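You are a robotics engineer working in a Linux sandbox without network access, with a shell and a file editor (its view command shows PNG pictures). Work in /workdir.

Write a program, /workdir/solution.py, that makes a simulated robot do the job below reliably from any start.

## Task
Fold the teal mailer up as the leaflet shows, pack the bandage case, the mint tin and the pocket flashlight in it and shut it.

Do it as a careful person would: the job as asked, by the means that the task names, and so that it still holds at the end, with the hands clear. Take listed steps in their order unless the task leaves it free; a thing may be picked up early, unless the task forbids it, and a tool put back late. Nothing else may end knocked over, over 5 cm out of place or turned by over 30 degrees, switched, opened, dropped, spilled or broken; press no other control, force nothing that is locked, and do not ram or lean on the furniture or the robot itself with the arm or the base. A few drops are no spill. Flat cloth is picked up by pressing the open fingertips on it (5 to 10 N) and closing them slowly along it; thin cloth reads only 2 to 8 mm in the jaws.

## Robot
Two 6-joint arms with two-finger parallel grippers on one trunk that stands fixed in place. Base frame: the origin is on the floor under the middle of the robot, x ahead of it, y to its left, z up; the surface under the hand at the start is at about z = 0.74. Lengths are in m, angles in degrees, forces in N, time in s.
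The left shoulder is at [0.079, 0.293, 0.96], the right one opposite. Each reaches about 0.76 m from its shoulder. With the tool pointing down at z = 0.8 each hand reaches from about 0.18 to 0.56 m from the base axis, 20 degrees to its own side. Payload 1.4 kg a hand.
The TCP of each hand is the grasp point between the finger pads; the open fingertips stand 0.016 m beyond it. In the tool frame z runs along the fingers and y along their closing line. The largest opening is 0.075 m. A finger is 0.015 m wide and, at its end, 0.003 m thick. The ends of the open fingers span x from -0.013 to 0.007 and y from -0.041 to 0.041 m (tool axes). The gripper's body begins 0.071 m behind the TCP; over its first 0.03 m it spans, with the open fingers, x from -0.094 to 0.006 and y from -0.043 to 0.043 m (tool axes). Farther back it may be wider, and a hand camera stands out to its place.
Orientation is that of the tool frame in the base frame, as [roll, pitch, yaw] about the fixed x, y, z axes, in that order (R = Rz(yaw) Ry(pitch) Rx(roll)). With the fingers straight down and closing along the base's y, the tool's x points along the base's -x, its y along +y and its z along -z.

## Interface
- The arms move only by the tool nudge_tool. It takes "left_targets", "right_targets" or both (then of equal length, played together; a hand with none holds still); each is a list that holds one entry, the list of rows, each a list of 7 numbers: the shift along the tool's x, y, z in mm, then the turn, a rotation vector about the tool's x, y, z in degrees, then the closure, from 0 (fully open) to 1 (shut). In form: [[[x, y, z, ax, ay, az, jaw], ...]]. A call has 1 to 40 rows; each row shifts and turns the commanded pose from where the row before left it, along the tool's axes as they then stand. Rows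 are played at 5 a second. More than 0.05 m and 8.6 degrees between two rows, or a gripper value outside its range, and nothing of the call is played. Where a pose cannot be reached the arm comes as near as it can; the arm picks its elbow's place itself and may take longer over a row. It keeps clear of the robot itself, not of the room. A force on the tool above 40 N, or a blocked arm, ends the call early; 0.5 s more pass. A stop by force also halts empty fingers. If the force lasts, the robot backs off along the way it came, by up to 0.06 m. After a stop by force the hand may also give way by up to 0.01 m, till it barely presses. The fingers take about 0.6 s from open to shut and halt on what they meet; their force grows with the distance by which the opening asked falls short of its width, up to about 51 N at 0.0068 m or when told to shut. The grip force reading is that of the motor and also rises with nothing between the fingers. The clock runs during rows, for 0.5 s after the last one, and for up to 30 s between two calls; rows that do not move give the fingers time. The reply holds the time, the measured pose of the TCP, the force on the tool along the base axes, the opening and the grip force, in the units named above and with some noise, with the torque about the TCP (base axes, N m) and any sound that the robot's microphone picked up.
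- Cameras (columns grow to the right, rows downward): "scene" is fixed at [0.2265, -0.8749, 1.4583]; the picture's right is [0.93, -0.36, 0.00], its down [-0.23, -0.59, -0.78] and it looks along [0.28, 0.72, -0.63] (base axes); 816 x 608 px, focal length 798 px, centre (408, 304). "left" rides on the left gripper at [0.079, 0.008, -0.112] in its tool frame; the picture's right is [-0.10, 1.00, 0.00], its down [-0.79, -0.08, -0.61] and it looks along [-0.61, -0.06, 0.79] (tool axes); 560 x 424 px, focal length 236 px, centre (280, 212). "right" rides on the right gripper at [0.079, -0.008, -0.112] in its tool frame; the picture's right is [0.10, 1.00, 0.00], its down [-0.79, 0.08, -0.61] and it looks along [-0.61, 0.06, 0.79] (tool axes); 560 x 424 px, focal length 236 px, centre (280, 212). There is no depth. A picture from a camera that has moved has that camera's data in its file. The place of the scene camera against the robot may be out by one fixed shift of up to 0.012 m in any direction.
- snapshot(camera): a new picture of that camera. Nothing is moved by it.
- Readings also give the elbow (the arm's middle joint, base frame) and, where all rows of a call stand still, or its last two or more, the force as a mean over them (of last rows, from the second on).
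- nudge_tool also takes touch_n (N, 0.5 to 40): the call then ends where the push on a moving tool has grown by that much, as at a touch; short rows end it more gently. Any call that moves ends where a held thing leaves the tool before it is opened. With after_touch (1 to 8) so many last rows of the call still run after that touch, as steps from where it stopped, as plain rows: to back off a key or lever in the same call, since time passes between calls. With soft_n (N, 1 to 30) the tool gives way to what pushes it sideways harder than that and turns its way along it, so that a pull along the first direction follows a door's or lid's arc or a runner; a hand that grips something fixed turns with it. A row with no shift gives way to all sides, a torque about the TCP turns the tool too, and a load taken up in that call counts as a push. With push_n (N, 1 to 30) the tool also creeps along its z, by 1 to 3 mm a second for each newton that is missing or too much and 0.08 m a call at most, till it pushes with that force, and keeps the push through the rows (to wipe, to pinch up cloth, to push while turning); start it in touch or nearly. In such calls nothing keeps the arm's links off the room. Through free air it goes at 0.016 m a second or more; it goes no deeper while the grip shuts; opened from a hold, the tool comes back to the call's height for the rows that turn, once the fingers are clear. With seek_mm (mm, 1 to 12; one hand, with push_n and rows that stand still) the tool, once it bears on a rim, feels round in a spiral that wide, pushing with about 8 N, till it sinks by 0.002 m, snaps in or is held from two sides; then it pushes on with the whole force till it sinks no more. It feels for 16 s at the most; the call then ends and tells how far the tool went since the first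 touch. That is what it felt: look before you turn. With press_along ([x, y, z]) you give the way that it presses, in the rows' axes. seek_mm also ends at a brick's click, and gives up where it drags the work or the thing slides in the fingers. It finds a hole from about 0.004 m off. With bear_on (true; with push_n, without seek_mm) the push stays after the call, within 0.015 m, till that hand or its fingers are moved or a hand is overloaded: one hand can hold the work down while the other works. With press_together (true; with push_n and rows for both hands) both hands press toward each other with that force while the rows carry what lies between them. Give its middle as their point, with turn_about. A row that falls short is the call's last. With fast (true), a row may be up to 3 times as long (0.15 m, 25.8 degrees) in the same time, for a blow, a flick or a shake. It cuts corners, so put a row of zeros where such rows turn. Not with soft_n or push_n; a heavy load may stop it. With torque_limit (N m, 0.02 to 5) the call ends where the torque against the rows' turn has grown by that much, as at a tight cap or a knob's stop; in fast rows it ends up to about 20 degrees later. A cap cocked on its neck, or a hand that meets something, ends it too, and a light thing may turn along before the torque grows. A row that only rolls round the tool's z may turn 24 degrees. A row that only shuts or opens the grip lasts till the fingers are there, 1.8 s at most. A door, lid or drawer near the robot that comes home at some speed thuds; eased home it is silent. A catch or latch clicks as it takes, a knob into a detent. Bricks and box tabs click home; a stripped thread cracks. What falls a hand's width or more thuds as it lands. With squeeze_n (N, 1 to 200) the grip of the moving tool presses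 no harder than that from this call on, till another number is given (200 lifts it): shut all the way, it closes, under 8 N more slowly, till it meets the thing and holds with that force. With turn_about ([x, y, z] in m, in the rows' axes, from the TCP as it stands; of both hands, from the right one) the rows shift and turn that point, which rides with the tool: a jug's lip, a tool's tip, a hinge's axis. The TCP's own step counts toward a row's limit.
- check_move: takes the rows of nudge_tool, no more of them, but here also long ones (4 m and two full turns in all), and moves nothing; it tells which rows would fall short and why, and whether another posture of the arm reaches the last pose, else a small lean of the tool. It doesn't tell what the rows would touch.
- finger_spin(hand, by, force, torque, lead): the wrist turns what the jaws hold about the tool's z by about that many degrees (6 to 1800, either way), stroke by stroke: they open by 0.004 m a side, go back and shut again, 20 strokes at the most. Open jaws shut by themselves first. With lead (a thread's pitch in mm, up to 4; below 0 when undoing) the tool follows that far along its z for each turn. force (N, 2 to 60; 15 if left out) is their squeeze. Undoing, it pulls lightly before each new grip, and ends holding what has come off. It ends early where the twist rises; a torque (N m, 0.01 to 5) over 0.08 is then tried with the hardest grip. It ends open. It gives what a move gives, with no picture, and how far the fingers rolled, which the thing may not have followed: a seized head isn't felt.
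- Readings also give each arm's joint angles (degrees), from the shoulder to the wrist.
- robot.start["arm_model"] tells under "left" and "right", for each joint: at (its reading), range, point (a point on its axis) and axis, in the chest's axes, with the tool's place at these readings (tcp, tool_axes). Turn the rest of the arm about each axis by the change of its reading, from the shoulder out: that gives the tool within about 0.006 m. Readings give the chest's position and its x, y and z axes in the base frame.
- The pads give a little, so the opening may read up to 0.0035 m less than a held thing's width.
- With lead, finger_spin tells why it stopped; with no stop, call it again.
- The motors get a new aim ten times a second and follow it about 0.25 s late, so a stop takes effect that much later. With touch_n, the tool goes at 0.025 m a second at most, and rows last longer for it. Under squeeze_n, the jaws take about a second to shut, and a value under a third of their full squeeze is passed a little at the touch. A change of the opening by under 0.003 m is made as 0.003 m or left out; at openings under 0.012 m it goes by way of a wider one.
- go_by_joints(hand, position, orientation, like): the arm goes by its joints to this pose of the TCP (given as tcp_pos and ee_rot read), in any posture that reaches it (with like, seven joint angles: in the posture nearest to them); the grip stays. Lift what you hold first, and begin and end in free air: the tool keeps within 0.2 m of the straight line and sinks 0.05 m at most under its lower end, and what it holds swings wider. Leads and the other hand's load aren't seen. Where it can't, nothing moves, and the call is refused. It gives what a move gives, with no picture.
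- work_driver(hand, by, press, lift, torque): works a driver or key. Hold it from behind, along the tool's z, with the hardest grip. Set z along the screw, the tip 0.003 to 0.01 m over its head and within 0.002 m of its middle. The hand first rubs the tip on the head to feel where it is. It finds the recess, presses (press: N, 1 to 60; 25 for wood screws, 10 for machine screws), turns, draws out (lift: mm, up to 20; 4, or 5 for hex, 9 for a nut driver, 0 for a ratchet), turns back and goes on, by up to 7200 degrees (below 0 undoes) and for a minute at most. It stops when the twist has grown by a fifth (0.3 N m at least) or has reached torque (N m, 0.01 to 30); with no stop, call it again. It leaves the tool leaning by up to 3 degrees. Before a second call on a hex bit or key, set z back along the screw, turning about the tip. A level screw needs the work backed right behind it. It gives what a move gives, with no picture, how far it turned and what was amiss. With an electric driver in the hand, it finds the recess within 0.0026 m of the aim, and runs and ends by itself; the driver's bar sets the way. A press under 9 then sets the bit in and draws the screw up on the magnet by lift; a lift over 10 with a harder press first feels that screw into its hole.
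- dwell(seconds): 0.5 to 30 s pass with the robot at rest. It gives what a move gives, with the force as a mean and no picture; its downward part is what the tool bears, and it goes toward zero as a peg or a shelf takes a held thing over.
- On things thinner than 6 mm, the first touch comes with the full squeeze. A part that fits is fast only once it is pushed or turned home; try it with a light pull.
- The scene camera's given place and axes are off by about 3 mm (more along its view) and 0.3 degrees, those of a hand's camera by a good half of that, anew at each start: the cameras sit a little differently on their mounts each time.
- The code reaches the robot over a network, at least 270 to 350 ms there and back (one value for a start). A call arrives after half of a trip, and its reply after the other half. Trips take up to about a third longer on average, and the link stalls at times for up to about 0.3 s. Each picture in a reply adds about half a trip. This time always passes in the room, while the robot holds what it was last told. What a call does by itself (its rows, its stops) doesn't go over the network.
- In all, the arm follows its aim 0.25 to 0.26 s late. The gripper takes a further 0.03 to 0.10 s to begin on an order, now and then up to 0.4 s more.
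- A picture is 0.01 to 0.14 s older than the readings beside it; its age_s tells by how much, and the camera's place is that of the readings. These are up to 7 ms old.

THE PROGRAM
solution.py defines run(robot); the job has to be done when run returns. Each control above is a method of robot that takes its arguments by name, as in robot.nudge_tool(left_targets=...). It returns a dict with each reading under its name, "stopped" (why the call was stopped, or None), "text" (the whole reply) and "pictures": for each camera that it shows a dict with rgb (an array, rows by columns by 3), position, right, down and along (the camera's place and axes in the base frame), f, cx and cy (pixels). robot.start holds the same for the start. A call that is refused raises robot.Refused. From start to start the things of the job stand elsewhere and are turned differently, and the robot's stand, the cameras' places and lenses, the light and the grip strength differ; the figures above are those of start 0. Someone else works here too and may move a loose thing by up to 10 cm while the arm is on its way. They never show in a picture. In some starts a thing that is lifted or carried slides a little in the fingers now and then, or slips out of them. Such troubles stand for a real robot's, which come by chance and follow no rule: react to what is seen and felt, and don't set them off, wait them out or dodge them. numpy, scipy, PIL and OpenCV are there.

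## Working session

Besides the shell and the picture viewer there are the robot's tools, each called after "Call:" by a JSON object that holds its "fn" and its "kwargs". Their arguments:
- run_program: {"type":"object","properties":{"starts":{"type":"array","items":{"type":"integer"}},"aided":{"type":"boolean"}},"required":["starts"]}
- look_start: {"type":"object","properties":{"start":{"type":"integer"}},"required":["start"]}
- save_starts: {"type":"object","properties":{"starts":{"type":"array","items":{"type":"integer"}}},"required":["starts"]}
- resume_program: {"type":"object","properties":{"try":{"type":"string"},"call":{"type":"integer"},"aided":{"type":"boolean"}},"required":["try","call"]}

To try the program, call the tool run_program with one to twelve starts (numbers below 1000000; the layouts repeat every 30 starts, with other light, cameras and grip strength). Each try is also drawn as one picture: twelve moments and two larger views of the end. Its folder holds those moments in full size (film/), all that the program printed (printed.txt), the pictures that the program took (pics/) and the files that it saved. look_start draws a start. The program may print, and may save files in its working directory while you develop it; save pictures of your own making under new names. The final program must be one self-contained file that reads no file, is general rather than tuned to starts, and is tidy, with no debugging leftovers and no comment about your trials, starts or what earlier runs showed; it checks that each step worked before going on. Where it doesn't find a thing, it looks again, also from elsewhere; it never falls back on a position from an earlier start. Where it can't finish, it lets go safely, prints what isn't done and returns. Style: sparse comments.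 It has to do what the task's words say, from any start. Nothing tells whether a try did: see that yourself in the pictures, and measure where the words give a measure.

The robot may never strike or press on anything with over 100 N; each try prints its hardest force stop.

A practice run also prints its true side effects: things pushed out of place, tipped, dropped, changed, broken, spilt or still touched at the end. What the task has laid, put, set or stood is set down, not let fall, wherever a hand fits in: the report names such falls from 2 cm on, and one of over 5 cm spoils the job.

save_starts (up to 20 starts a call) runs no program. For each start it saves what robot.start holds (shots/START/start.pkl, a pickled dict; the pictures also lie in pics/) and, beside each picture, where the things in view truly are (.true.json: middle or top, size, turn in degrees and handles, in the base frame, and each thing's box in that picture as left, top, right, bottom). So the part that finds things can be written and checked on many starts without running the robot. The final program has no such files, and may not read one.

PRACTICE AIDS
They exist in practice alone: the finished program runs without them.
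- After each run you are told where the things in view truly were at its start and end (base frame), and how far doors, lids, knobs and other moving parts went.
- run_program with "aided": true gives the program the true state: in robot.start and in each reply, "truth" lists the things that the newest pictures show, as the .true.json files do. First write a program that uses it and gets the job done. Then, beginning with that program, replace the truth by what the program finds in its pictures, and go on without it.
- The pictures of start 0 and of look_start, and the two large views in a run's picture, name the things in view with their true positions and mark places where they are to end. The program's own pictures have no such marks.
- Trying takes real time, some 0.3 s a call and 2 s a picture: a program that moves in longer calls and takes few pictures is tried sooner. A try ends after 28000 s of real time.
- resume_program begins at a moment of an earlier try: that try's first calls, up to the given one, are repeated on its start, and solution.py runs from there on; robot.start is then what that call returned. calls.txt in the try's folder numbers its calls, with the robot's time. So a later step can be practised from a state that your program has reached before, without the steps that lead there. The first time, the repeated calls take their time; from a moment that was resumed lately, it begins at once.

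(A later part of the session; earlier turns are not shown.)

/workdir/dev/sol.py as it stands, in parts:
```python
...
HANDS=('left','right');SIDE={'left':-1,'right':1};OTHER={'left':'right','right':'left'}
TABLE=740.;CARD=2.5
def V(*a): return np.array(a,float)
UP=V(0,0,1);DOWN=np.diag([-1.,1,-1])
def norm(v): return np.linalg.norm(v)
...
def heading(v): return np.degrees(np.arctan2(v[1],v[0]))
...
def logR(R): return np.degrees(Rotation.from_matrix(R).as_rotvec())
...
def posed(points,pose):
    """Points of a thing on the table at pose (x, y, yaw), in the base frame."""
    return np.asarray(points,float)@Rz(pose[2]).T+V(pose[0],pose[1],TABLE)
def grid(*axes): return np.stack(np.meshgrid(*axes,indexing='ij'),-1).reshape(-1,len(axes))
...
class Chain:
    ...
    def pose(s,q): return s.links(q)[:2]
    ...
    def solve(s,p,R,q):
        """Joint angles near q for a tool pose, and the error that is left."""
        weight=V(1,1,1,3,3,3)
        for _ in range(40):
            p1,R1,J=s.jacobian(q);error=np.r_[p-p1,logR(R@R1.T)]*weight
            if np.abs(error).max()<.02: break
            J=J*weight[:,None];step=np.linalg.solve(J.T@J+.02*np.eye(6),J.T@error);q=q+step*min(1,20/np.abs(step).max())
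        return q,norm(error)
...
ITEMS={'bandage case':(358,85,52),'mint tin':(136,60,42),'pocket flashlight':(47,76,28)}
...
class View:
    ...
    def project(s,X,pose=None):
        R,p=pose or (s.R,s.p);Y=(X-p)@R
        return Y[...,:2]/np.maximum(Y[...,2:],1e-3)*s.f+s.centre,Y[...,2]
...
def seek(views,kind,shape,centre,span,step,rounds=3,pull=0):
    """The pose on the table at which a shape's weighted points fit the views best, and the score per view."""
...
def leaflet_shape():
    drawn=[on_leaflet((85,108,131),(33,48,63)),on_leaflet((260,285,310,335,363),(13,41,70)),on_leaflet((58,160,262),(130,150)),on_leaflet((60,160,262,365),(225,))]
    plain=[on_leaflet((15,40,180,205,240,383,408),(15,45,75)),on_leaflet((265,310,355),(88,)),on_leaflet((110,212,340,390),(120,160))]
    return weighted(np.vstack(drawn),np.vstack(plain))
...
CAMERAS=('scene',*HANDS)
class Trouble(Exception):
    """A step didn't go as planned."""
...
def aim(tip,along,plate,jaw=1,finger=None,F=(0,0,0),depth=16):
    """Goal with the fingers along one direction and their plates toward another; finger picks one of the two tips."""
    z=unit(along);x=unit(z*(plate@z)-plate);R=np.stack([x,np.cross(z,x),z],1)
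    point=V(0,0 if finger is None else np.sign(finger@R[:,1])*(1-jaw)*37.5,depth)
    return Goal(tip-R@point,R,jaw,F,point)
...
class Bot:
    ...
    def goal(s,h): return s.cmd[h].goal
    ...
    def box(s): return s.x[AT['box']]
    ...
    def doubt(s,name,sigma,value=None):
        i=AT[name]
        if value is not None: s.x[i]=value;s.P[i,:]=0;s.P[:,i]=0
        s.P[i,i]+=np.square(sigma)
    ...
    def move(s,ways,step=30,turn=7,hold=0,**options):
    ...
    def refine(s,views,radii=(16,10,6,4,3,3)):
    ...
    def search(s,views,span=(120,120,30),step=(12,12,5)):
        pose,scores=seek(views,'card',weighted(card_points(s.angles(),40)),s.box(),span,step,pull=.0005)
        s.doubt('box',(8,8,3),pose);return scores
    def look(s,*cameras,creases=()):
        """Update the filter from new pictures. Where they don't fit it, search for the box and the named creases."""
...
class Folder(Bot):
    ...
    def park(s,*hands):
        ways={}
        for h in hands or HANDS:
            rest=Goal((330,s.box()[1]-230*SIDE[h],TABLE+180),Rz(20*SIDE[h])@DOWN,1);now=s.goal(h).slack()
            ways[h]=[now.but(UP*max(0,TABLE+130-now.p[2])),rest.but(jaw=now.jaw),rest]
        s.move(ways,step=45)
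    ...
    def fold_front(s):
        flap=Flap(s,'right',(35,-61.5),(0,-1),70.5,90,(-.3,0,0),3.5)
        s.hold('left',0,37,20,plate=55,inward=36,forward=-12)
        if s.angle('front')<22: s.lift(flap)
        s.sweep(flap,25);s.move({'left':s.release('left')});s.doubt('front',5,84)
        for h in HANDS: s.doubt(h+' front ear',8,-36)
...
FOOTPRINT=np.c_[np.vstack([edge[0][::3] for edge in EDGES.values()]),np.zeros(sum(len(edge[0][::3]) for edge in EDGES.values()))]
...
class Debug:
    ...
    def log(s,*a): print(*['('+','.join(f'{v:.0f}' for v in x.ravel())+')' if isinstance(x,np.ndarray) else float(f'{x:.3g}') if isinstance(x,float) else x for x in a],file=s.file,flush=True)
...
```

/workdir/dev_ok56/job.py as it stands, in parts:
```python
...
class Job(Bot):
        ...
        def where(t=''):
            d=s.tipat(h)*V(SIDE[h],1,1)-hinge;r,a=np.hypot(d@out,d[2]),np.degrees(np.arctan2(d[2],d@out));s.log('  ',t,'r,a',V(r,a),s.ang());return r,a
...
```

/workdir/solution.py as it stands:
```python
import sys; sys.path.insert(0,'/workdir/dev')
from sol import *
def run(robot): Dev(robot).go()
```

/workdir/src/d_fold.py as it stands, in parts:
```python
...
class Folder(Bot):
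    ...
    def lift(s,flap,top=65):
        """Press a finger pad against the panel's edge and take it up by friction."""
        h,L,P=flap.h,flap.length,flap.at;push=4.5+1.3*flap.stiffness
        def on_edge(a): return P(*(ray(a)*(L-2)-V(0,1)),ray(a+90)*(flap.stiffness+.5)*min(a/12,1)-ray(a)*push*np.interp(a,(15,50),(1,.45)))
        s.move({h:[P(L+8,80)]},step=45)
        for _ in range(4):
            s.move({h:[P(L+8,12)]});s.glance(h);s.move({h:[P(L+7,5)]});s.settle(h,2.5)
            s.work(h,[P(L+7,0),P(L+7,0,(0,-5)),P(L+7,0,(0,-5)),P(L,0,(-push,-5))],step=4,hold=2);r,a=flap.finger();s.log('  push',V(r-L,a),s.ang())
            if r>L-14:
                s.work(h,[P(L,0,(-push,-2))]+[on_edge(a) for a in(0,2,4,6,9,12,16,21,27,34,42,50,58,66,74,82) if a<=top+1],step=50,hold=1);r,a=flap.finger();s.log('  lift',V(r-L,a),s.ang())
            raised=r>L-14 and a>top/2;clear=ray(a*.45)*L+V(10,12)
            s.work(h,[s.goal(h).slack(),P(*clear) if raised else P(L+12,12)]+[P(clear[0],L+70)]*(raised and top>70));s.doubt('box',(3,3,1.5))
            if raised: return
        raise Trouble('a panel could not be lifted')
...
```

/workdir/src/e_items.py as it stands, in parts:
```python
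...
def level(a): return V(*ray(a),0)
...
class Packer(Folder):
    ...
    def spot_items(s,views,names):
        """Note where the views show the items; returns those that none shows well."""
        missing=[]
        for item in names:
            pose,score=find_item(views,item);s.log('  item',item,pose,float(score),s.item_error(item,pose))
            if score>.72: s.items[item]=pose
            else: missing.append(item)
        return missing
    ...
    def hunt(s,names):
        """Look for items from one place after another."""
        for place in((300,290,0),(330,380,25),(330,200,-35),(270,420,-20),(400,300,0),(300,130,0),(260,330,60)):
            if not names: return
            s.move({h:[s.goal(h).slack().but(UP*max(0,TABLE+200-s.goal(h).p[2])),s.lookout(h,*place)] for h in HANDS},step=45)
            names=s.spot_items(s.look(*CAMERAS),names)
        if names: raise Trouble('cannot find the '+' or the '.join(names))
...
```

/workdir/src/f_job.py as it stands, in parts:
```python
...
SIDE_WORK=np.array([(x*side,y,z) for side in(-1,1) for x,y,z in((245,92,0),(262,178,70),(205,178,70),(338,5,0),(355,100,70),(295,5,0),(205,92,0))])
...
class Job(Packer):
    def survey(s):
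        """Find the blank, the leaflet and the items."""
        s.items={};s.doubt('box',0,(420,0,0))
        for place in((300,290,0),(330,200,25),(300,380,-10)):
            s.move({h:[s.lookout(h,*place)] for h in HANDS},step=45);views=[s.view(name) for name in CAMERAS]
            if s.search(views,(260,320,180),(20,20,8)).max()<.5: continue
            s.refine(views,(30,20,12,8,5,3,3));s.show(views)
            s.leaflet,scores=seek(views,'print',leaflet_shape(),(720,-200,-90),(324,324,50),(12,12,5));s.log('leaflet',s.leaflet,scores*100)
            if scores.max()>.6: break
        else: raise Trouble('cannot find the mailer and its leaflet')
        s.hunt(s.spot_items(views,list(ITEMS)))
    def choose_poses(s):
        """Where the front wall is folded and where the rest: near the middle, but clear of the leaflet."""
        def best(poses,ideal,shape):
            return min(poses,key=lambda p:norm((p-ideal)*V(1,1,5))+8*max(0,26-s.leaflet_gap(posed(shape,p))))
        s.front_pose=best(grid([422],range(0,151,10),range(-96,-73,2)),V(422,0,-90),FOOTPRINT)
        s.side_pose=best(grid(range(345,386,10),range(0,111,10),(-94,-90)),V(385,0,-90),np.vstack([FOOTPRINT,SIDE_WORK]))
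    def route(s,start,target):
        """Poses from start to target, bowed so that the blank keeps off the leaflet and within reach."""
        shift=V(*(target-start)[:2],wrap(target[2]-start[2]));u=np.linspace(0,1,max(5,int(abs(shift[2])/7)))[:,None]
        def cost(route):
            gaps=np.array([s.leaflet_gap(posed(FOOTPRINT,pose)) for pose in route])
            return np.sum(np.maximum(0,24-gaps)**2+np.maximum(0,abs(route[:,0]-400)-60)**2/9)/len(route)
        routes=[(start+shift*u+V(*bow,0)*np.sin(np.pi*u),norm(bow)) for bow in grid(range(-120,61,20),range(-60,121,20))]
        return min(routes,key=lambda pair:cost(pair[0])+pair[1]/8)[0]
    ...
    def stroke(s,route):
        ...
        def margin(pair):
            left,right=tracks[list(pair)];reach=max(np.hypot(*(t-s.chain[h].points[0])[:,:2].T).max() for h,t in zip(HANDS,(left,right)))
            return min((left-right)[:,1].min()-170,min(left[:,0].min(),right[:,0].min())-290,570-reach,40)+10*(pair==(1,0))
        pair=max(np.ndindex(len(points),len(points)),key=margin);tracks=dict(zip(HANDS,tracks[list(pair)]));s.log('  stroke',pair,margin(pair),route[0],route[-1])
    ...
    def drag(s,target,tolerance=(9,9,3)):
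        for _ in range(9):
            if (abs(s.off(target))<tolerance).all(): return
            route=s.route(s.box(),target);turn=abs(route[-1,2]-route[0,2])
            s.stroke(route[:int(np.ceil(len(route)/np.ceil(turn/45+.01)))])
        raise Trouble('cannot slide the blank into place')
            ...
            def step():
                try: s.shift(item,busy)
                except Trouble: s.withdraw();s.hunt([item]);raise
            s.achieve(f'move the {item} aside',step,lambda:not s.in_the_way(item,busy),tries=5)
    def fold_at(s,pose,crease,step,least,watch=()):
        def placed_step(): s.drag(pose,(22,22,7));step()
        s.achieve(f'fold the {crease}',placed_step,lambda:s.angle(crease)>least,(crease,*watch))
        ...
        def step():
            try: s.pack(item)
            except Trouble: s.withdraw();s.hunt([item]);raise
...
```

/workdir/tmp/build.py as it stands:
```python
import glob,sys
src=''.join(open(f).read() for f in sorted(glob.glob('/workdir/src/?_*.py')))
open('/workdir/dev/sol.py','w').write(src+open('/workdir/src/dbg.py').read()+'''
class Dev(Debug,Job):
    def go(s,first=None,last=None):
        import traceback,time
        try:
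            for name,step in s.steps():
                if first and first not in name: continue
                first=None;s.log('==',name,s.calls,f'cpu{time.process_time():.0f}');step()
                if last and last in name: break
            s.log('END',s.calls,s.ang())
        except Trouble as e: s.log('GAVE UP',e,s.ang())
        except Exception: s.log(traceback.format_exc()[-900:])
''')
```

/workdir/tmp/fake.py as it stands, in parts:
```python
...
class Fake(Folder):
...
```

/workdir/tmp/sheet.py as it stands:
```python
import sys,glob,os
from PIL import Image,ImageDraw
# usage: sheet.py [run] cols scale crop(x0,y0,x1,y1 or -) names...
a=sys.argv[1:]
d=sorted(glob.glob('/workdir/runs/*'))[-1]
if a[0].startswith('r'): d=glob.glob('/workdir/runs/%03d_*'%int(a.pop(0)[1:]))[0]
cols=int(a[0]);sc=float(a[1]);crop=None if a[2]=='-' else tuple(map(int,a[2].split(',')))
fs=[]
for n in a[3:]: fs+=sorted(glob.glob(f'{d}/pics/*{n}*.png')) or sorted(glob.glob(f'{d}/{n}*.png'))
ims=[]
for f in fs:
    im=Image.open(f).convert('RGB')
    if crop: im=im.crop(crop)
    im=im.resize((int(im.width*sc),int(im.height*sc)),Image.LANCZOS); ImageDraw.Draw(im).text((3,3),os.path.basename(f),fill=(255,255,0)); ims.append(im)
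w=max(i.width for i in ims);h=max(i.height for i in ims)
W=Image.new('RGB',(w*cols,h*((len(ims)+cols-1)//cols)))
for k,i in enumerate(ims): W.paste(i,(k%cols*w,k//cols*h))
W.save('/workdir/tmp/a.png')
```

```bash
cd /workdir; tmp/lg '/follow/d'
```

```text
== find the things 0 cpu0
look 4 go 4.1% (403,-29,-96)  | T+1,+0,+0
leaflet (712,-183,-96) (65,48,39)
  item bandage case (353,297,60) 0.9 T-0,-1,+0 z0
  item mint tin (558,262,-40) 0.79 T-0,+4,+4 z0
  item pocket flashlight (425,-343,-22) 0.911 T-1,+1,+0 z0
== choose a place to work 4 cpu3
== clear the place 4 cpu4
CK 4 move the bandage case aside 2s
look 6 sight 0.0% (405,-29,-96)  | T-1,-0,+0
  sight bandage case (409,319,58) 0.845 T-1,-1,+1 z0
look 8 sight 0.0% (405,-29,-96)  | T-1,-0,+0
  sight bandage case (408,320,60) 0.947 T+0,-2,-1 z0
  down {'turn': 0, 'tilt': 10, 'slant': 0} (2,-1,-3) (-0,-0,8)
  picked 51.6 (1,-2,2) T-2,+1,+0 z24
  spot (475,345,6)
  put (3,-1,-4) (-2,0,9) 51.6
look 21 achieve 0.0% (410,-30,-96)  | T-6,+1,+0
CK 21 move the pocket flashlight aside 35s
look 23 sight 0.0% (407,-29,-96)  | T-3,-0,+0
  sight pocket flashlight (428,-342,-22) 0.946 T-4,-0,+0 z0
  down {'turn': 0, 'tilt': 10, 'slant': 0} (4,-1,2) (-2,1,5)
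  picked 27.5 (0,0,2) T-1,-0,+0 z27
  spot (460,-360,-9)
  put (7,-1,2) (0,-1,8) 27.5
look 36 achieve 0.0% (408,-28,-96)  | T-4,-1,+0
== place the blank 36 cpu7
CK 36 place the blank 59s
ront_pose))<(9,9,3)).all())
                                                                      ~~~~~~^^^^^^^^^^^^^^
  File "/workdir/dev/sol.py", line 758, in drag
    s.stroke(route[:int(np.ceil(len(route)/np.ceil(turn/45+.01)))])
    ~~~~~~~~^^^^^^^^^^^^^^^^^^^^^^^^^^^^^^^^^^^^^^^^^^^^^^^^^^^^^^^
  File "/workdir/dev/sol.py", line 746, in stroke
    pair=max(np.ndindex(len(points),len(points)),key=margin);tracks=dict(zip(HANDS,tracks[list(pair)]));s.log('  stroke',pair,margin(pair),route[0],route[-1])
                                                                                                                              ~~~~~~^^^^^^
  File "/workdir/dev/sol.py", line 744, in margin
    left,right=tracks[list(pair)];reach=max(np.hypot(*(t-s.chain[h].points[0])[:,:2].T).max() for h,t in zip(HANDS,(left,right)))
               ~~~~~~^^^^^^^^^^^^
TypeError: unhashable type: 'list'
```

```bash
cd /workdir; python3 - <<'E'
p='src/f_job.py';t=open(p).read()
t=t.replace("""tracks=dict(zip(HANDS,tracks[list(pair)]));s.log('  stroke',pair,margin(pair),route[0],route[-1])""","""s.log('  stroke',pair,margin(pair),route[0],route[-1]);tracks=dict(zip(HANDS,tracks[list(pair)]))""")
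open(p,'w').write(t)
E
python3 tmp/build.py; python3 tmp/sheet.py 1 .8 - v004 v006
```

```text
(no output)
```

View /workdir/tmp/a.png

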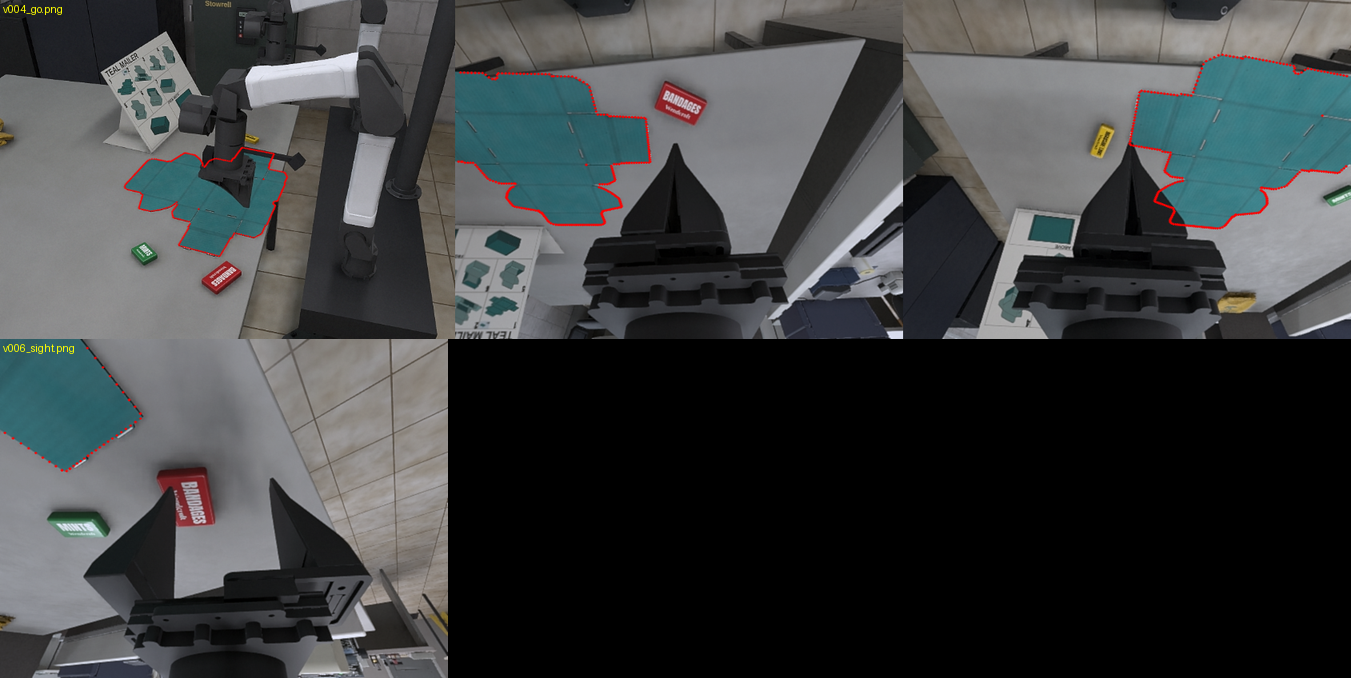

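```bash
cd /workdir; python3 - <<'E'
p='src/f_job.py';t=open(p).read()
t=t.replace("""            if scores.max()>.6: break
        else: raise Trouble('cannot find the mailer and its leaflet')
        s.hunt(s.spot_items(views,list(ITEMS)))
""","""            if scores.max()>.4: break
        else: raise Trouble('cannot find the mailer and its leaflet')
        missing=s.spot_items(views,list(ITEMS));s.locate_leaflet();s.hunt(missing)
    def locate_leaflet(s):
        middle=posed((140,40,0),s.leaflet);h='left' if middle[1]>0 else 'right';tip=V(350,-150*SIDE[h],TABLE+230);ahead=level(heading(middle-tip))
        s.move({h:[aim(tip,ahead*.6-UP,ahead,0)]},step=45)
        fits=[seek([view],'print',leaflet_shape(),s.leaflet,(96,96,16),(8,8,4)) for view in s.look('scene',h)]
        s.leaflet=max(fits,key=lambda fit:fit[1][0])[0];s.log('leaflet',*[x for fit in fits for x in(fit[0],fit[1]*100)])
""")
open(p,'w').write(t)
E
cat > tmp/rs <<'E'
#!/bin/bash
# rs run call first [last]  -> solution.py that resumes; rs alone -> whole run
cd /workdir; python3 tmp/build.py
if [ -z "$1" ]; then a="Dev(robot).go()"; else d=$(ls -d /workdir/runs/$1_*); a="Dev(robot,'$d/ck_$(printf %03d $2).pkl').go('$3'${4:+,'$4'})"; fi
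printf "import sys; sys.path.insert(0,'/workdir/dev')\nfrom sol import *\ndef run(robot): $a\n" > solution.py
E
chmod +x tmp/rs; tmp/rs 058 36 'place the blank'; cat solution.py
```

```text
import sys; sys.path.insert(0,'/workdir/dev')
from sol import *
def run(robot): Dev(robot,'/workdir/runs/058_start30/ck_036.pkl').go('place the blank')
```

Call:
{"fn": "resume_program", "kwargs": {"try": "058_start30", "call": 36, "aided": true}}

```text
start 30: the program ran to its end; ended at 205 s after 69 calls; force stops 0; side effects: none; picture: runs/059_start30/film.png
truly, at the start (base frame, m): teal mailer middle [0.404, -0.029, 0.741], turned -96.0 degrees; bandage case middle [0.353, 0.296, 0.748], turned 60.0 degrees; teal mailer inside top [0.408, -0.029, 0.743], turned -96.0 degrees; mint tin middle [0.558, 0.266, 0.748], turned 144.0 degrees; pocket flashlight middle [0.424, -0.342, 0.748], turned -22.0 degrees; teal mailer left front ear middle [0.323, 0.108, 0.741], turned to -0.0 degrees (shut 90.0, open 0.0); teal mailer right front ear middle [0.295, -0.145, 0.741], turned to -0.0 degrees (shut 90.0, open 0.0); teal mailer front wall middle [0.308, -0.018, 0.741], turned to 0.0 degrees (shut 90.0, open 0.0); teal mailer right outer wall middle [0.389, -0.167, 0.741], turned to 0.0 degrees (shut 90.0, open 0.0); teal mailer left outer wall middle [0.42, 0.109, 0.741], turned to 0.0 degrees (shut 90.0, open 0.0); teal mailer left wall top middle [0.424, 0.148, 0.741], turned to 0.0 degrees (shut 90.0, open 0.0); teal mailer right wall top middle [0.385, -0.206, 0.741], turned to 0.0 degrees (shut 90.0, open 0.0); teal mailer left inner wall middle [0.428, 0.186, 0.741], turned to 0.0 degrees (shut 90.0, open 0.0); teal mailer right inner wall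 middle [0.38, -0.244, 0.741], turned to 0.0 degrees (shut 90.0, open 0.0); teal mailer right back ear middle [0.485, -0.166, 0.741], turned to 0.0 degrees (shut 90.0, open 0.0); teal mailer back wall middle [0.501, -0.04, 0.741], turned to -0.0 degrees (shut 90.0, open 0.0)
truly, at the end (base frame, m): teal mailer middle [0.417, -0.002, 0.741], turned -91.0 degrees; bandage case middle [0.47, 0.344, 0.748], turned 6.0 degrees; teal mailer inside top [0.421, -0.002, 0.743], turned -91.0 degrees; mint tin middle [0.558, 0.266, 0.748], turned 144.0 degrees; pocket flashlight middle [0.454, -0.357, 0.748], turned -9.0 degrees; teal mailer right inner wall middle [0.412, -0.218, 0.742], turned to 0.0 degrees (shut 90.0, open 0.0); teal mailer left front ear middle [0.324, 0.127, 0.742], turned to 0.0 degrees (shut 90.0, open 0.0); teal mailer left inner wall middle [0.422, 0.214, 0.742], turned to -0.0 degrees (shut 90.0, open 0.0); teal mailer right front ear middle [0.318, -0.128, 0.742], turned to 0.0 degrees (shut 90.0, open 0.0); teal mailer right wall top middle [0.413, -0.18, 0.742], turned to 0.1 degrees (shut 90.0, open 0.0); teal mailer left wall top middle [0.421, 0.175, 0.742], turned to 0.1 degrees (shut 90.0, open 0.0); teal mailer right outer wall middle [0.414, -0.141, 0.742], turned to 0.1 degrees (shut 90.0, open 0.0); teal mailer left outer wall middle [0.42, 0.137, 0.742], turned to 0.0 degrees (shut 90.0, open 0.0); teal mailer right back ear middle [0.51, -0.132, 0.742], turned to 0.0 degrees (shut 90.0, open 0.0); teal mailer left back ear middle [0.515, 0.123, 0.742], turned to 0.0 degrees (shut 90.0, open 0.0); teal mailer front wall middle [0.32, 0.0, 0.742], turned to 0.0 degrees (shut 90.0, open 0.0)
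truly, parts that move: teal mailer left front ear turns from 90 (shut) to 0 (open) degrees: -0 at the start, -0 to -0 on the way, 0 at the end; teal mailer right front ear turns from 90 (shut) to 0 (open) degrees: -0 at the start, -0 to -0 on the way, 0 at the end; teal mailer front wall turns from 90 (shut) to 0 (open) degrees: 0 at the start, 0 to 0.1 on the way, 0 at the end; teal mailer right outer wall turns from 90 (shut) to 0 (open) degrees: 0 at the start, 0 to 0.1 on the way, 0.1 at the end; teal mailer left outer wall turns from 90 (shut) to 0 (open) degrees: 0 at the start, 0 to 0 on the way, 0 at the end; teal mailer left wall top turns from 90 (shut) to 0 (open) degrees: 0 at the start, 0 to 0.1 on the way, 0.1 at the end; teal mailer right wall top turns from 90 (shut) to 0 (open) degrees: 0 at the start, 0 to 0.1 on the way, 0.1 at the end; teal mailer left inner wall turns from 90 (shut) to 0 (open) degrees: 0 at the start, 0 to 0 on the way, -0 at the end
```

```bash
cd /workdir; tmp/lg '/follow/d'
```

```text
== place the blank 36 cpu0
CK 36 place the blank 60s
  stroke (1, 0) 50 (408,-28,-96) (422,0,-90)
look 39 stroke 0.0% (409,-29,-96)  | T-5,-0,+0
  slid (1,-6,2) (-8,-4,2)
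look 45 stroke 0.1% (420,-2,-92)  | T-5,-1,+1
look 49 achieve 0.0% (421,-3,-92)  | T-6,-0,+1
== fold the front wall 49 cpu2
CK 49 fold the front 74s
look 54 glance 0.5% (421,-3,-92)  | T-6,-0,+1
  push (-4,-4) | T-6,-0,+1
  lift (1,98) | T-5,-0,+1
  flat (41,-179) | T-5,-0,+1
  scan front 84.0 10 23.065086
  scan left front ear -36.0 -10 1.8035126
  scan right front ear -36.0 -5 1.627945
  searched 0.201 0.0 (422,-3,-92)
look 67 achieve 0.0% (422,-3,-92)  | T-6,+0,+1
CK 67 fold the front 116s
look 72 glance 0.5% (422,-3,-92)  | T-6,+0,+1
  push (-4,-3) | T-6,+0,+1
  lift (2,97) | T-6,+1,+1
  flat (41,179) | T-6,+1,+1
  scan front 84.0 5 23.129341
  scan left front ear -36.0 -5 1.9055786
  scan right front ear -36.0 -5 1.9397736
  searched 0.202 0.0 (422,-3,-91)
look 86 achieve 0.0% (422,-3,-91)  | T-6,+1,+0
CK 86 fold the front 160s
look 91 glance 0.5% (422,-3,-91)  | T-6,+1,+0
  push (-3,-4) | T-6,+1,+0
  lift (4,97) | T-5,+1,+0
  flat (41,-180) | T-5,+1,+0
  scan front 84.0 10 22.365562
  scan left front ear -36.0 -5 1.764328
  scan right front ear -36.0 -5 1.8273392
  searched 0.201 0.0 (423,-3,-91)
look 105 achieve 0.0% (423,-3,-91)  | T-6,+1,+0
GAVE UP could not fold the front | T-6,+1,+0
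```

```bash
cd /workdir; head -12 runs/042_start30/log.txt | cut -c1-200; grep -n "def front" -A5 runs/042_start30/solution.py | head; python3 tmp/sheet.py 2 .75 - v054; ls runs/059_start30/film; sed -n 50,66p runs/059_start30/calls.txt | tr '\n' ';'
```

```text
look front [(227, 323), (90, 160)] med 0.17 box [419.6, -5.3, -91.9] 
  settle [-1.4, -2.6, -1.0]
   push r,a [63.9, -4.4] | T[0.411, -0.006, 0.741] y-92.0 t0 
   lift r,a [64.4, 63.8] | T[0.411, -0.006, 0.741] y-92.0 t0 FW=61
   flat r,a [45.2, 151.4] | T[0.412, -0.006, 0.741] y-92.0 t0 FW=149 LFE=-33 RFE=-33
   free r,a [95.3, 77.0] | T[0.412, -0.006, 0.741] y-92.0 t0 FW=80 LFE=-21 RFE=-21
CHECKPOINT front 20
look fearR [(261, 339), (112, 133)] med 0.21 box [420.2, -6.2, -91.9] front=81 fearR=-21 fearL=-21
  pinched [138.2, -66.0, 51.3] 1.9 50.9 | T[0.411, -0.006, 0.742] y-92.0 t0 FW=80 LFE=-21 RFE=10
  swept [65.0, -56.7, 54.8] 2.4 | T[0.414, -0.006, 0.741] y-89.0 t0 FW=78 LFE=-21 RFE=165
  free | T[0.414, -0.005, 0.741] y-89.0 t0 FW=79 LFE=-21 RFE=89
look fearL [(89, 341), (122, 141)] med 0.55 box [420.8, -7.5, -91.8] front=81 fearR=90 fearL=-21
00_0s.png
01_21s.png
02_40s.png
03_59s.png
04_75s.png
05_92s.png
06_116s.png
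07_128s.png
08_151s.png
09_170s.png
10_192s.png
11_205s.png
50 80.8 s nudge_tool;51 83.9 s nudge_tool;52 85.4 s nudge_tool;53 85.7 s snapshot;54 86.2 s snapshot;55 87.7 s nudge_tool;56 88.7 s nudge_tool;57 91.6 s nudge_tool;58 95.7 s nudge_tool;59 97.4 s nudge_tool;60 99.1 s nudge_tool;61 104.8 s nudge_tool;62 107.6 s nudge_tool;63 110.1 s nudge_tool;64 115.8 s nudge_tool;65 116.1 s snapshot;66 116.7 s snapshot;
```

View /workdir/tmp/a.png

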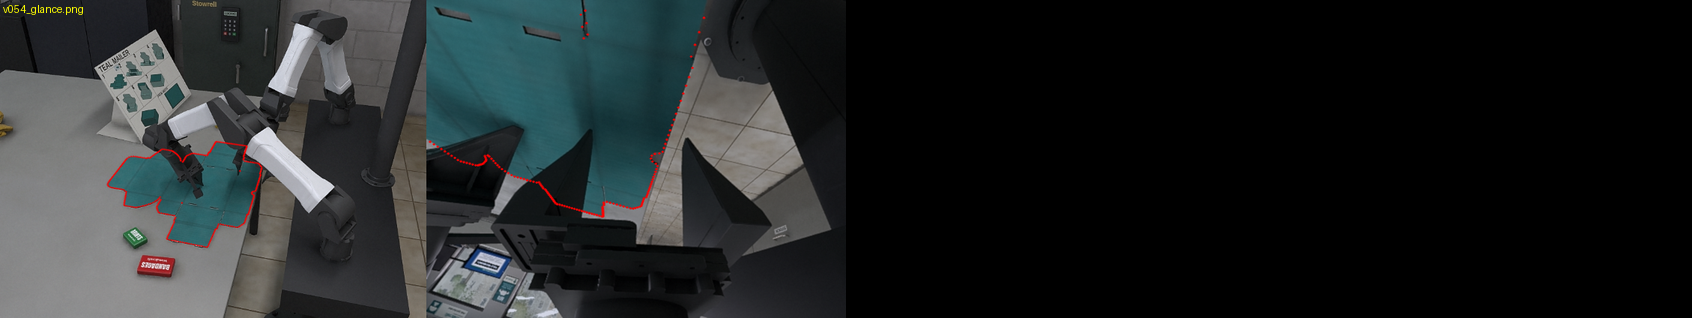

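```bash
cd /workdir; cat >> src/b_vis.py <<'E'
def table_edge(views,xs=np.arange(226,340,2.)):
    """The x of the table's near edge: the last straight step in colour across the views, if they show one."""
    X=grid(np.arange(-450,451,6.),xs,[TABLE])[:,[1,0,2]].reshape(-1,len(xs),3);steps=[]
    for view in views:
        pixels=view.project(X)[0].astype(np.float32)
        colour,teal=(cv2.remap(cv2.GaussianBlur(a,(0,0),1),pixels,None,cv2.INTER_LINEAR) for a in(view.image,view.teal))
        plain=(colour.mean(2)>.6)&(np.ptp(colour,axis=2)<.15);usable=plain[:,6:]&(abs(teal[:,:-6])<.3)&(colour[:,:-6].mean(2)>0)
        change=np.abs(colour[:,6:]-colour[:,:-6]).max(2)+2*np.abs(np.diff(colour[:,6:]-colour[:,:-6],axis=2)).max(2)
        steps.append(np.where(usable,change>.09,np.nan))
    steps=np.concatenate(steps);share=np.nansum(steps,0)/(np.isfinite(steps).sum(0)+15)
    return xs[np.flatnonzero(share>.55).max(initial=0)]+2
E
cat > tmp/t3.py <<'E'
import sys,pickle,json,glob,os,time;sys.path.insert(0,'/workdir/dev');os.chdir('/workdir/tmp')
from sol import *
Dev.show=lambda *a:None
out=[]
for k in range(30):
    class Rb: start=pickle.load(open(f'../shots/{k}/start.pkl','rb'))
    Rb.snapshot=staticmethod(lambda camera:Rb.start);Rb.Refused=KeyError
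    s=Dev(Rb);s.doubt('box',0,(420,0,0));views=[s.view(n) for n in CAMERAS];s.search(views,(260,320,180),(20,20,8));s.refine(views,(30,20,12,8,5,3,3))
    out.append(f'{k}:{table_edge(views):.0f}/'+','.join(f'{table_edge([v]):.0f}' for v in views)+f'/b{posed(FOOTPRINT,s.box())[:,0].min():.0f}')
print('  '.join(out))
E
python3 tmp/build.py; python3 tmp/t3.py
```

```text
0:288/288,290,288/b267  1:228/228,228,228/b189  2:228/228,228,228/b225  3:280/280,280,278/b273  4:228/228,228,228/b251  5:228/228,228,228/b213  6:282/282,282,282/b263  7:232/232,232,232/b254  8:228/228,228,228/b180  9:230/230,232,230/b176  10:284/286,284,284/b262  11:228/228,228,228/b228  12:228/236,228,228/b282  13:228/228,228,228/b209  14:228/228,228,228/b115  15:228/228,228,228/b201  16:228/228,228,228/b108  17:228/228,228,228/b144  18:228/234,228,228/b155  19:236/236,236,236/b205  20:280/280,278,280/b281  21:232/232,230,228/b189  22:280/280,280,280/b220  23:234/234,234,234/b259  24:228/228,228,228/b213  25:230/230,230,230/b227  26:242/242,242,242/b227  27:228/228,228,228/b199  28:228/228,228,228/b148  29:228/228,228,228/b225
```

```bash
cd /workdir; python3 - <<'E'
p='src/f_job.py';t=open(p).read()
t=t.replace("missing=s.spot_items(views,list(ITEMS));","s.edge=table_edge(views);missing=s.spot_items(views,list(ITEMS));")
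t=t.replace("s.front_pose=best(grid([422],range(0,151,10),range(-96,-73,2)),V(422,0,-90),FOOTPRINT)","x=max(420,s.edge+153);s.front_pose=best(grid([x],range(0,151,10),range(-96,-73,2)),V(x,0,-90),FOOTPRINT)")
t=t.replace("right[:,0].min())-290","right[:,0].min())-s.edge-25")
t=t.replace("np.vstack([FOOTPRINT,SIDE_WORK]))\n","np.vstack([FOOTPRINT,SIDE_WORK]));s.log('poses',s.edge,s.front_pose,s.side_pose)\n")
t=t.replace("(9,9,3)","(7,9,3)")
t=t.replace("""    def fold_at(s,pose,crease,step,least,watch=()):
        def placed_step(): s.drag(pose,(22,22,7));step()""","""    def fold_at(s,pose,crease,step,least,watch=()):
        def placed_step(): s.drag(pose,(9,12,4) if crease=='front' else (22,22,7));step()""")
open(p,'w').write(t)
p='src/d_fold.py';t=open(p).read()
t=t.replace("raised=r>L-14 and a>top/2;","raised=r>L-14 and top/2<a<top+24;")
open(p,'w').write(t)
E
tmp/rs; sed -i "s/go()/go(None,'curl the right')/" solution.py
```

```text
(no output)
```

Call:
{"fn": "run_program", "kwargs": {"starts": [30,31], "aided": true}}

```text
start 30: the program ran to its end; ended at 98 s after 62 calls; force stops 0; side effects: welcome box is still touched; picture: runs/060_start30/film.png
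truly, at the start (base frame, m): teal mailer middle [0.404, -0.029, 0.741], turned -96.0 degrees; bandage case middle [0.353, 0.296, 0.748], turned 60.0 degrees; teal mailer inside top [0.408, -0.029, 0.743], turned -96.0 degrees; mint tin middle [0.558, 0.266, 0.748], turned 144.0 degrees; pocket flashlight middle [0.424, -0.342, 0.748], turned -22.0 degrees; teal mailer left front ear middle [0.323, 0.108, 0.741], turned to -0.0 degrees (shut 90.0, open 0.0); teal mailer right front ear middle [0.295, -0.145, 0.741], turned to -0.0 degrees (shut 90.0, open 0.0); teal mailer front wall middle [0.308, -0.018, 0.741], turned to 0.0 degrees (shut 90.0, open 0.0); teal mailer right outer wall middle [0.389, -0.167, 0.741], turned to 0.0 degrees (shut 90.0, open 0.0); teal mailer left outer wall middle [0.42, 0.109, 0.741], turned to 0.0 degrees (shut 90.0, open 0.0); teal mailer left wall top middle [0.424, 0.148, 0.741], turned to 0.0 degrees (shut 90.0, open 0.0); teal mailer right wall top middle [0.385, -0.206, 0.741], turned to 0.0 degrees (shut 90.0, open 0.0); teal mailer left inner wall middle [0.428, 0.186, 0.741], turned to 0.0 degrees (shut 90.0, open 0.0); teal mailer right inner wall middle [0.38, -0.244, 0.741], turned to 0.0 degrees (shut 90.0, open 0.0); teal mailer right back ear middle [0.485, -0.166, 0.741], turned to 0.0 degrees (shut 90.0, open 0.0); teal mailer back wall middle [0.501, -0.04, 0.741], turned to -0.0 degrees (shut 90.0, open 0.0)
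truly, at the end (base frame, m): teal mailer middle [0.426, -0.004, 0.741], turned -92.0 degrees; bandage case middle [0.339, 0.404, 0.748], turned 20.0 degrees; teal mailer inside top [0.43, -0.004, 0.743], turned -92.0 degrees; mint tin middle [0.558, 0.266, 0.748], turned 144.0 degrees; pocket flashlight middle [0.454, -0.359, 0.748], turned -9.0 degrees; teal mailer back wall middle [0.524, -0.008, 0.742], turned to 0.0 degrees (shut 90.0, open 0.0); teal mailer front wall middle [0.33, 0.0, 0.741], turned to -0.0 degrees (shut 90.0, open 0.0); teal mailer right front ear middle [0.326, -0.128, 0.742], turned to 0.0 degrees (shut 90.0, open 0.0); teal mailer left outer wall middle [0.432, 0.135, 0.742], turned to 0.1 degrees (shut 90.0, open 0.0); teal mailer right outer wall middle [0.421, -0.143, 0.742], turned to 0.0 degrees (shut 90.0, open 0.0); teal mailer left back ear middle [0.527, 0.12, 0.742], turned to 0.0 degrees (shut 90.0, open 0.0); teal mailer right back ear middle [0.517, -0.135, 0.742], turned to 0.0 degrees (shut 90.0, open 0.0); teal mailer lid middle [0.619, -0.011, 0.742], turned to -0.0 degrees (shut 90.0, open 0.0); teal mailer right wall top middle [0.42, -0.182, 0.742], turned to 0.1 degrees (shut 90.0, open 0.0); teal mailer left front ear middle [0.336, 0.127, 0.742], turned to 0.0 degrees (shut 90.0, open 0.0); teal mailer left wall top middle [0.433, 0.174, 0.742], turned to 0.1 degrees (shut 90.0, open 0.0)
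truly, parts that move: teal mailer left front ear turns from 90 (shut) to 0 (open) degrees: -0 at the start, -0 to -0 on the way, 0 at the end; teal mailer right front ear turns from 90 (shut) to 0 (open) degrees: -0 at the start, -0 to -0 on the way, 0 at the end; teal mailer front wall turns from 90 (shut) to 0 (open) degrees: 0 at the start, 0 to 0 on the way, -0 at the end; teal mailer right outer wall turns from 90 (shut) to 0 (open) degrees: 0 at the start, 0 to 0 on the way, 0 at the end; teal mailer left outer wall turns from 90 (shut) to 0 (open) degrees: 0 at the start, 0 to 0.1 on the way, 0.1 at the end; teal mailer left wall top turns from 90 (shut) to 0 (open) degrees: 0 at the start, 0 to 0.1 on the way, 0.1 at the end; teal mailer right wall top turns from 90 (shut) to 0 (open) degrees: 0 at the start, 0 to 0.1 on the way, 0.1 at the end; teal mailer left inner wall turns from 90 (shut) to 0 (open) degrees: 0 at the start, 0 to 0 on the way, 0 at the end

start 31: the program ran to its end; ended at 205 s after 128 calls; force stops 0; side effects: none; picture: runs/060_start31/film.png
truly, at the start (base frame, m): teal mailer middle [0.314, 0.168, 0.741], turned -92.0 degrees; bandage case middle [0.294, 0.521, 0.748], turned -12.0 degrees; teal mailer inside top [0.318, 0.167, 0.743], turned -92.0 degrees; mint tin middle [0.484, 0.387, 0.748], turned -33.0 degrees; pocket flashlight middle [0.208, -0.18, 0.748], turned 30.0 degrees; teal mailer right outer wall middle [0.308, 0.029, 0.741], turned to 0.0 degrees (shut 90.0, open 0.0); teal mailer right wall top middle [0.306, -0.01, 0.741], turned to 0.0 degrees (shut 90.0, open 0.0); teal mailer right front ear middle [0.213, 0.044, 0.741], turned to -0.0 degrees (shut 90.0, open 0.0);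 teal mailer left front ear middle [0.224, 0.299, 0.741], turned to -0.0 degrees (shut 90.0, open 0.0); teal mailer right inner wall middle [0.305, -0.048, 0.741], turned to 0.0 degrees (shut 90.0, open 0.0); teal mailer left wall top middle [0.322, 0.345, 0.741], turned to 0.0 degrees (shut 90.0, open 0.0); teal mailer left inner wall middle [0.323, 0.383, 0.741], turned to 0.0 degrees (shut 90.0, open 0.0); teal mailer left outer wall middle [0.32, 0.306, 0.741], turned to 0.0 degrees (shut 90.0, open 0.0); teal mailer right back ear middle [0.404, 0.036, 0.741], turned to 0.0 degrees (shut 90.0, open 0.0); teal mailer front wall middle [0.217, 0.172, 0.741], turned to 0.0 degrees (shut 90.0, open 0.0); teal mailer left back ear middle [0.415, 0.291, 0.741], turned to 0.0 degrees (shut 90.0, open 0.0)
truly, at the end (base frame, m): teal mailer middle [0.407, 0.086, 0.742], turned -94.0 degrees; bandage case middle [0.327, 0.537, 0.748], turned 41.0 degrees; teal mailer inside top [0.411, 0.086, 0.743], turned -94.0 degrees; mint tin middle [0.484, 0.387, 0.748], turned -33.0 degrees; pocket flashlight middle [0.342, -0.391, 0.748], turned -18.0 degrees; teal mailer left front ear middle [0.319, 0.219, 0.742], turned to 0.0 degrees (shut 90.0, open 0.0); teal mailer right inner wall middle [0.394, -0.13, 0.742], turned to 0.0 degrees (shut 90.0, open 0.0); teal mailer left inner wall middle [0.42, 0.302, 0.742], turned to 0.0 degrees (shut 90.0, open 0.0); teal mailer left wall top middle [0.418, 0.263, 0.742], turned to 0.1 degrees (shut 90.0, open 0.0); teal mailer right wall top middle [0.396, -0.092, 0.742], turned to 0.1 degrees (shut 90.0, open 0.0); teal mailer right front ear middle [0.304, -0.036, 0.742], turned to 0.0 degrees (shut 90.0, open 0.0); teal mailer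 left outer wall middle [0.416, 0.225, 0.742], turned to 0.0 degrees (shut 90.0, open 0.0); teal mailer right outer wall middle [0.398, -0.053, 0.742], turned to 0.0 degrees (shut 90.0, open 0.0); teal mailer front wall middle [0.31, 0.092, 0.742], turned to 0.6 degrees (shut 90.0, open 0.0); teal mailer right back ear middle [0.495, -0.047, 0.742], turned to 0.0 degrees (shut 90.0, open 0.0); teal mailer left back ear middle [0.51, 0.207, 0.742], turned to 0.0 degrees (shut 90.0, open 0.0)
truly, parts that move: teal mailer right outer wall turns from 90 (shut) to 0 (open) degrees: 0 at the start, 0 to 0 on the way, 0 at the end; teal mailer right wall top turns from 90 (shut) to 0 (open) degrees: 0 at the start, 0 to 0.1 on the way, 0.1 at the end; teal mailer right front ear turns from 90 (shut) to 0 (open) degrees: -0 at the start, -0 to -0 on the way, 0 at the end; teal mailer left front ear turns from 90 (shut) to 0 (open) degrees: -0 at the start, -0 to -0 on the way, 0 at the end; teal mailer right inner wall turns from 90 (shut) to 0 (open) degrees: 0 at the start, 0 to 0 on the way, 0 at the end; teal mailer left wall top turns from 90 (shut) to 0 (open) degrees: 0 at the start, 0 to 0.1 on the way, 0.1 at the end; teal mailer left inner wall turns from 90 (shut) to 0 (open) degrees: 0 at the start, 0 to 0 on the way, 0 at the end; teal mailer left outer wall turns from 90 (shut) to 0 (open) degrees: 0 at the start, 0 to 0 on the way, 0 at the end
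```

```bash
cd /workdir; for r in 060 061; do tmp/lg '/follow|^==|  down|  put|look.*(sight|stroke)/d' $r; done
```

```text
look 4 go 4.0% (325,168,-92)  | T-11,-0,+0
leaflet (676,-59,-94) (90,78,27)
  item bandage case (304,523,-12) 0.868 T-10,-2,+0 z0
  item mint tin (496,387,-34) 0.764 T-12,+0,+1 z0
  item pocket flashlight (216,-182,30) 0.567 T-8,+2,+0 z0
look 7 locate_leaflet 0.4% (322,168,-92)  | T-8,+0,+0
leaflet (679,-63,-96) (93) (681,-60,-95) (83)
look 11 hunt 0.0% (322,168,-92)  | T-8,-0,+0
  item pocket flashlight (215,-182,34) 0.737 T-7,+2,-4 z0
poses 228.0 (420,70,-94) (345,30,-90)
CK 11 move the pocket flashlight aside 12s
  sight pocket flashlight (213,-180,30) 0.874 T-5,+0,+0 z0
  picked 27.6 (2,-1,2) T-6,+2,+0 z23
  spot (340,-390,-18)
look 30 achieve 0.0% (321,169,-92)  | T-7,-1,+0
CK 30 move the bandage case aside 42s
  sight bandage case (267,568,-14) 0.849 T-12,-2,+0 z0
  sight bandage case (254,584,-14) 0.926 T-11,-3,+1 z0
  picked 51.5 (1,-1,2) T-13,-4,+0 z24
  spot (340,540,41)
LIMIT 40 left (-41,69,52,89,91,-2) (325,542,770)
LIMIT 41 left (-41,71,49,89,89,4) (335,536,764)
LIMIT 42 left (-41,71,49,91,89,4) (335,536,764)
LIMIT 43 left (-41,71,48,91,89,4) (335,536,764)
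LIMIT 44 left (-41,71,48,92,89,4) (335,536,764)
LIMIT 45 left (-41,72,49,90,89,4) (335,536,756)
LIMIT 46 left (-41,74,49,87,89,4) (335,536,740)
LIMIT 47 left (-41,68,47,95,89,4) (335,536,790)
LIMIT 48 left (-41,64,39,106,89,4) (335,536,855)
look 52 achieve 0.0% (325,168,-93)  | T-11,+0,+1
CK 52 place the blank 77s
  stroke (1, 0) 50 (325,168,-93) (420,70,-94)
  slid (-10,5,1) (-4,7,3)
  stroke (1, 0) 50 (389,96,-92) (420,70,-94)
  slid (-12,6,2) (-4,8,1)
  stroke (1, 0) 50 (411,76,-92) (420,70,-94)
  slid (-7,3,3) (-1,4,1)
look 83 achieve 0.0% (421,69,-94)  | T-13,+2,+1
CK 83 fold the front 116s
look 88 glance 0.5% (421,69,-94)  | T-13,+2,+1
  push (-3,1) | T-13,+2,+1
STOP 93 stopped in row 12 (left hand): the arm was blocked (hand on something outside); the commanded pose is now the measured one | T-13,+2,+1
EXTRA 93 stopped in row 12 (left hand) the arm was blocked (hand on something outside); the commanded pose is now the measured one
TROUBLE fold the front stopped in row 12 (left hand): the arm was blocked (hand on something outside); the commanded pose is now the measured one | T-13,+2,+1
look 101 achieve 0.0% (421,69,-94)  | T-12,+3,+1
CK 101 fold the front 151s
look 106 glance 0.5% (421,69,-94)  | T-12,+3,+1
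  push (-4,1) | T-12,+3,+1
EXTRA 111 right hand out of reach, approached as far as the arm can row 11 (row 11: the arm would meet the other arm; short by 0.004 m and 2.0 degrees)
TROUBLE fold the front a pose is out of reach | T-12,+3,+1 FW=13
look 119 achieve 0.0% (421,69,-94)  | T-15,+15,+1 FW=1
CK 119 fold the front 186s
STOP 120 stopped in row 18 (left hand): the arm was blocked (hand on something outside); the commanded pose is now the measured one | T-16,+15,+1
EXTRA 120 stopped in row 18 (left hand) the arm was blocked (hand on something outside); the commanded pose is now the measured one
TROUBLE fold the front stopped in row 18 (left hand): the arm was blocked (hand on something outside); the commanded pose is now the measured one | T-16,+15,+1
LIMIT 124 left (14,58,50,93,54,-34) (418,108,858)
look 128 achieve 0.0% (421,69,-94)  | T-14,+17,-0
GAVE UP could not fold the front | T-14,+17,-0ls: cannot access '/workdir/runs/061*': No such file or directory
cat: /log.txt: No such file or directory
```

```bash
cd /workdir; tmp/lg '/follow|^==|  down|  put|sight|look.*(stroke)/d' 060_start30 | tail -9; python3 - <<'E'
import sys;sys.path.insert(0,'/workdir/tmp')
exec(open('/workdir/tmp/fake.py').read())
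for pose in[(420,0,-92),(440,0,-90),(420,69,-94)]:
    s=Fake(Rb);s.rec=[];s.x[AT['box']]=pose;s.park();s.rec=[];s.fold_front()
    L=[c for n,h,c in s.rec if h=='left'];i=np.argmax([norm(c.pose[0]-c.goal.p) for c in L]);c=L[i]
    print(pose,i,len(L),c.goal.F.round(1),(c.pose[0]-c.goal.p).round(),norm(logR(c.goal.R.T@c.pose[1])).round(),c.q.round(),(s.chain['left'].solve(*c.pose,c.q)[0]-c.q).round())
E
```

```text
                                                                               ~~~~^^
  File "/workdir/dev/sol.py", line 455, in fold_front
    if s.angle('front')<22: s.lift(flap)
                            ~~~~~~^^^^^^
  File "/workdir/dev/sol.py", line 441, in lift
    s.work(h,[s.goal(h).slack(),P(*clear) if raised else P(L+12,12)]+[P(clear[0],L+70)]*(raised and top>70));s.doubt('box',(3,3,1.5))
                                                                     ~~~~~~~~~~~~~~~~~~^^~~~~~~~~~~~~~~~~~~
TypeError: can't multiply sequence by non-int of type 'numpy.bool'

(420, 0, -92) 32 85 [ -4.9  -0.5 -20. ] [-63.  43. -84.] 17.0 [ 26.  69.  53.  52.  53. -23.] [ 1.  8.  5.  3.  8. -2.]
(440, 0, -90) 33 86 [ -4.8  -0.7 -20. ] [-65.  41. -88.] 17.0 [ 25.  74.  43.  57.  53. -22.] [ 2.  8.  5.  3.  8. -2.]
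(420, 69, -94) 32 85 [ -4.9  -0.4 -20. ] [-55.  35. -74.] 15.0 [ 19.  65.  62.  55.  53. -34.] [ 1.  8.  4.  1.  8. -2.]
```

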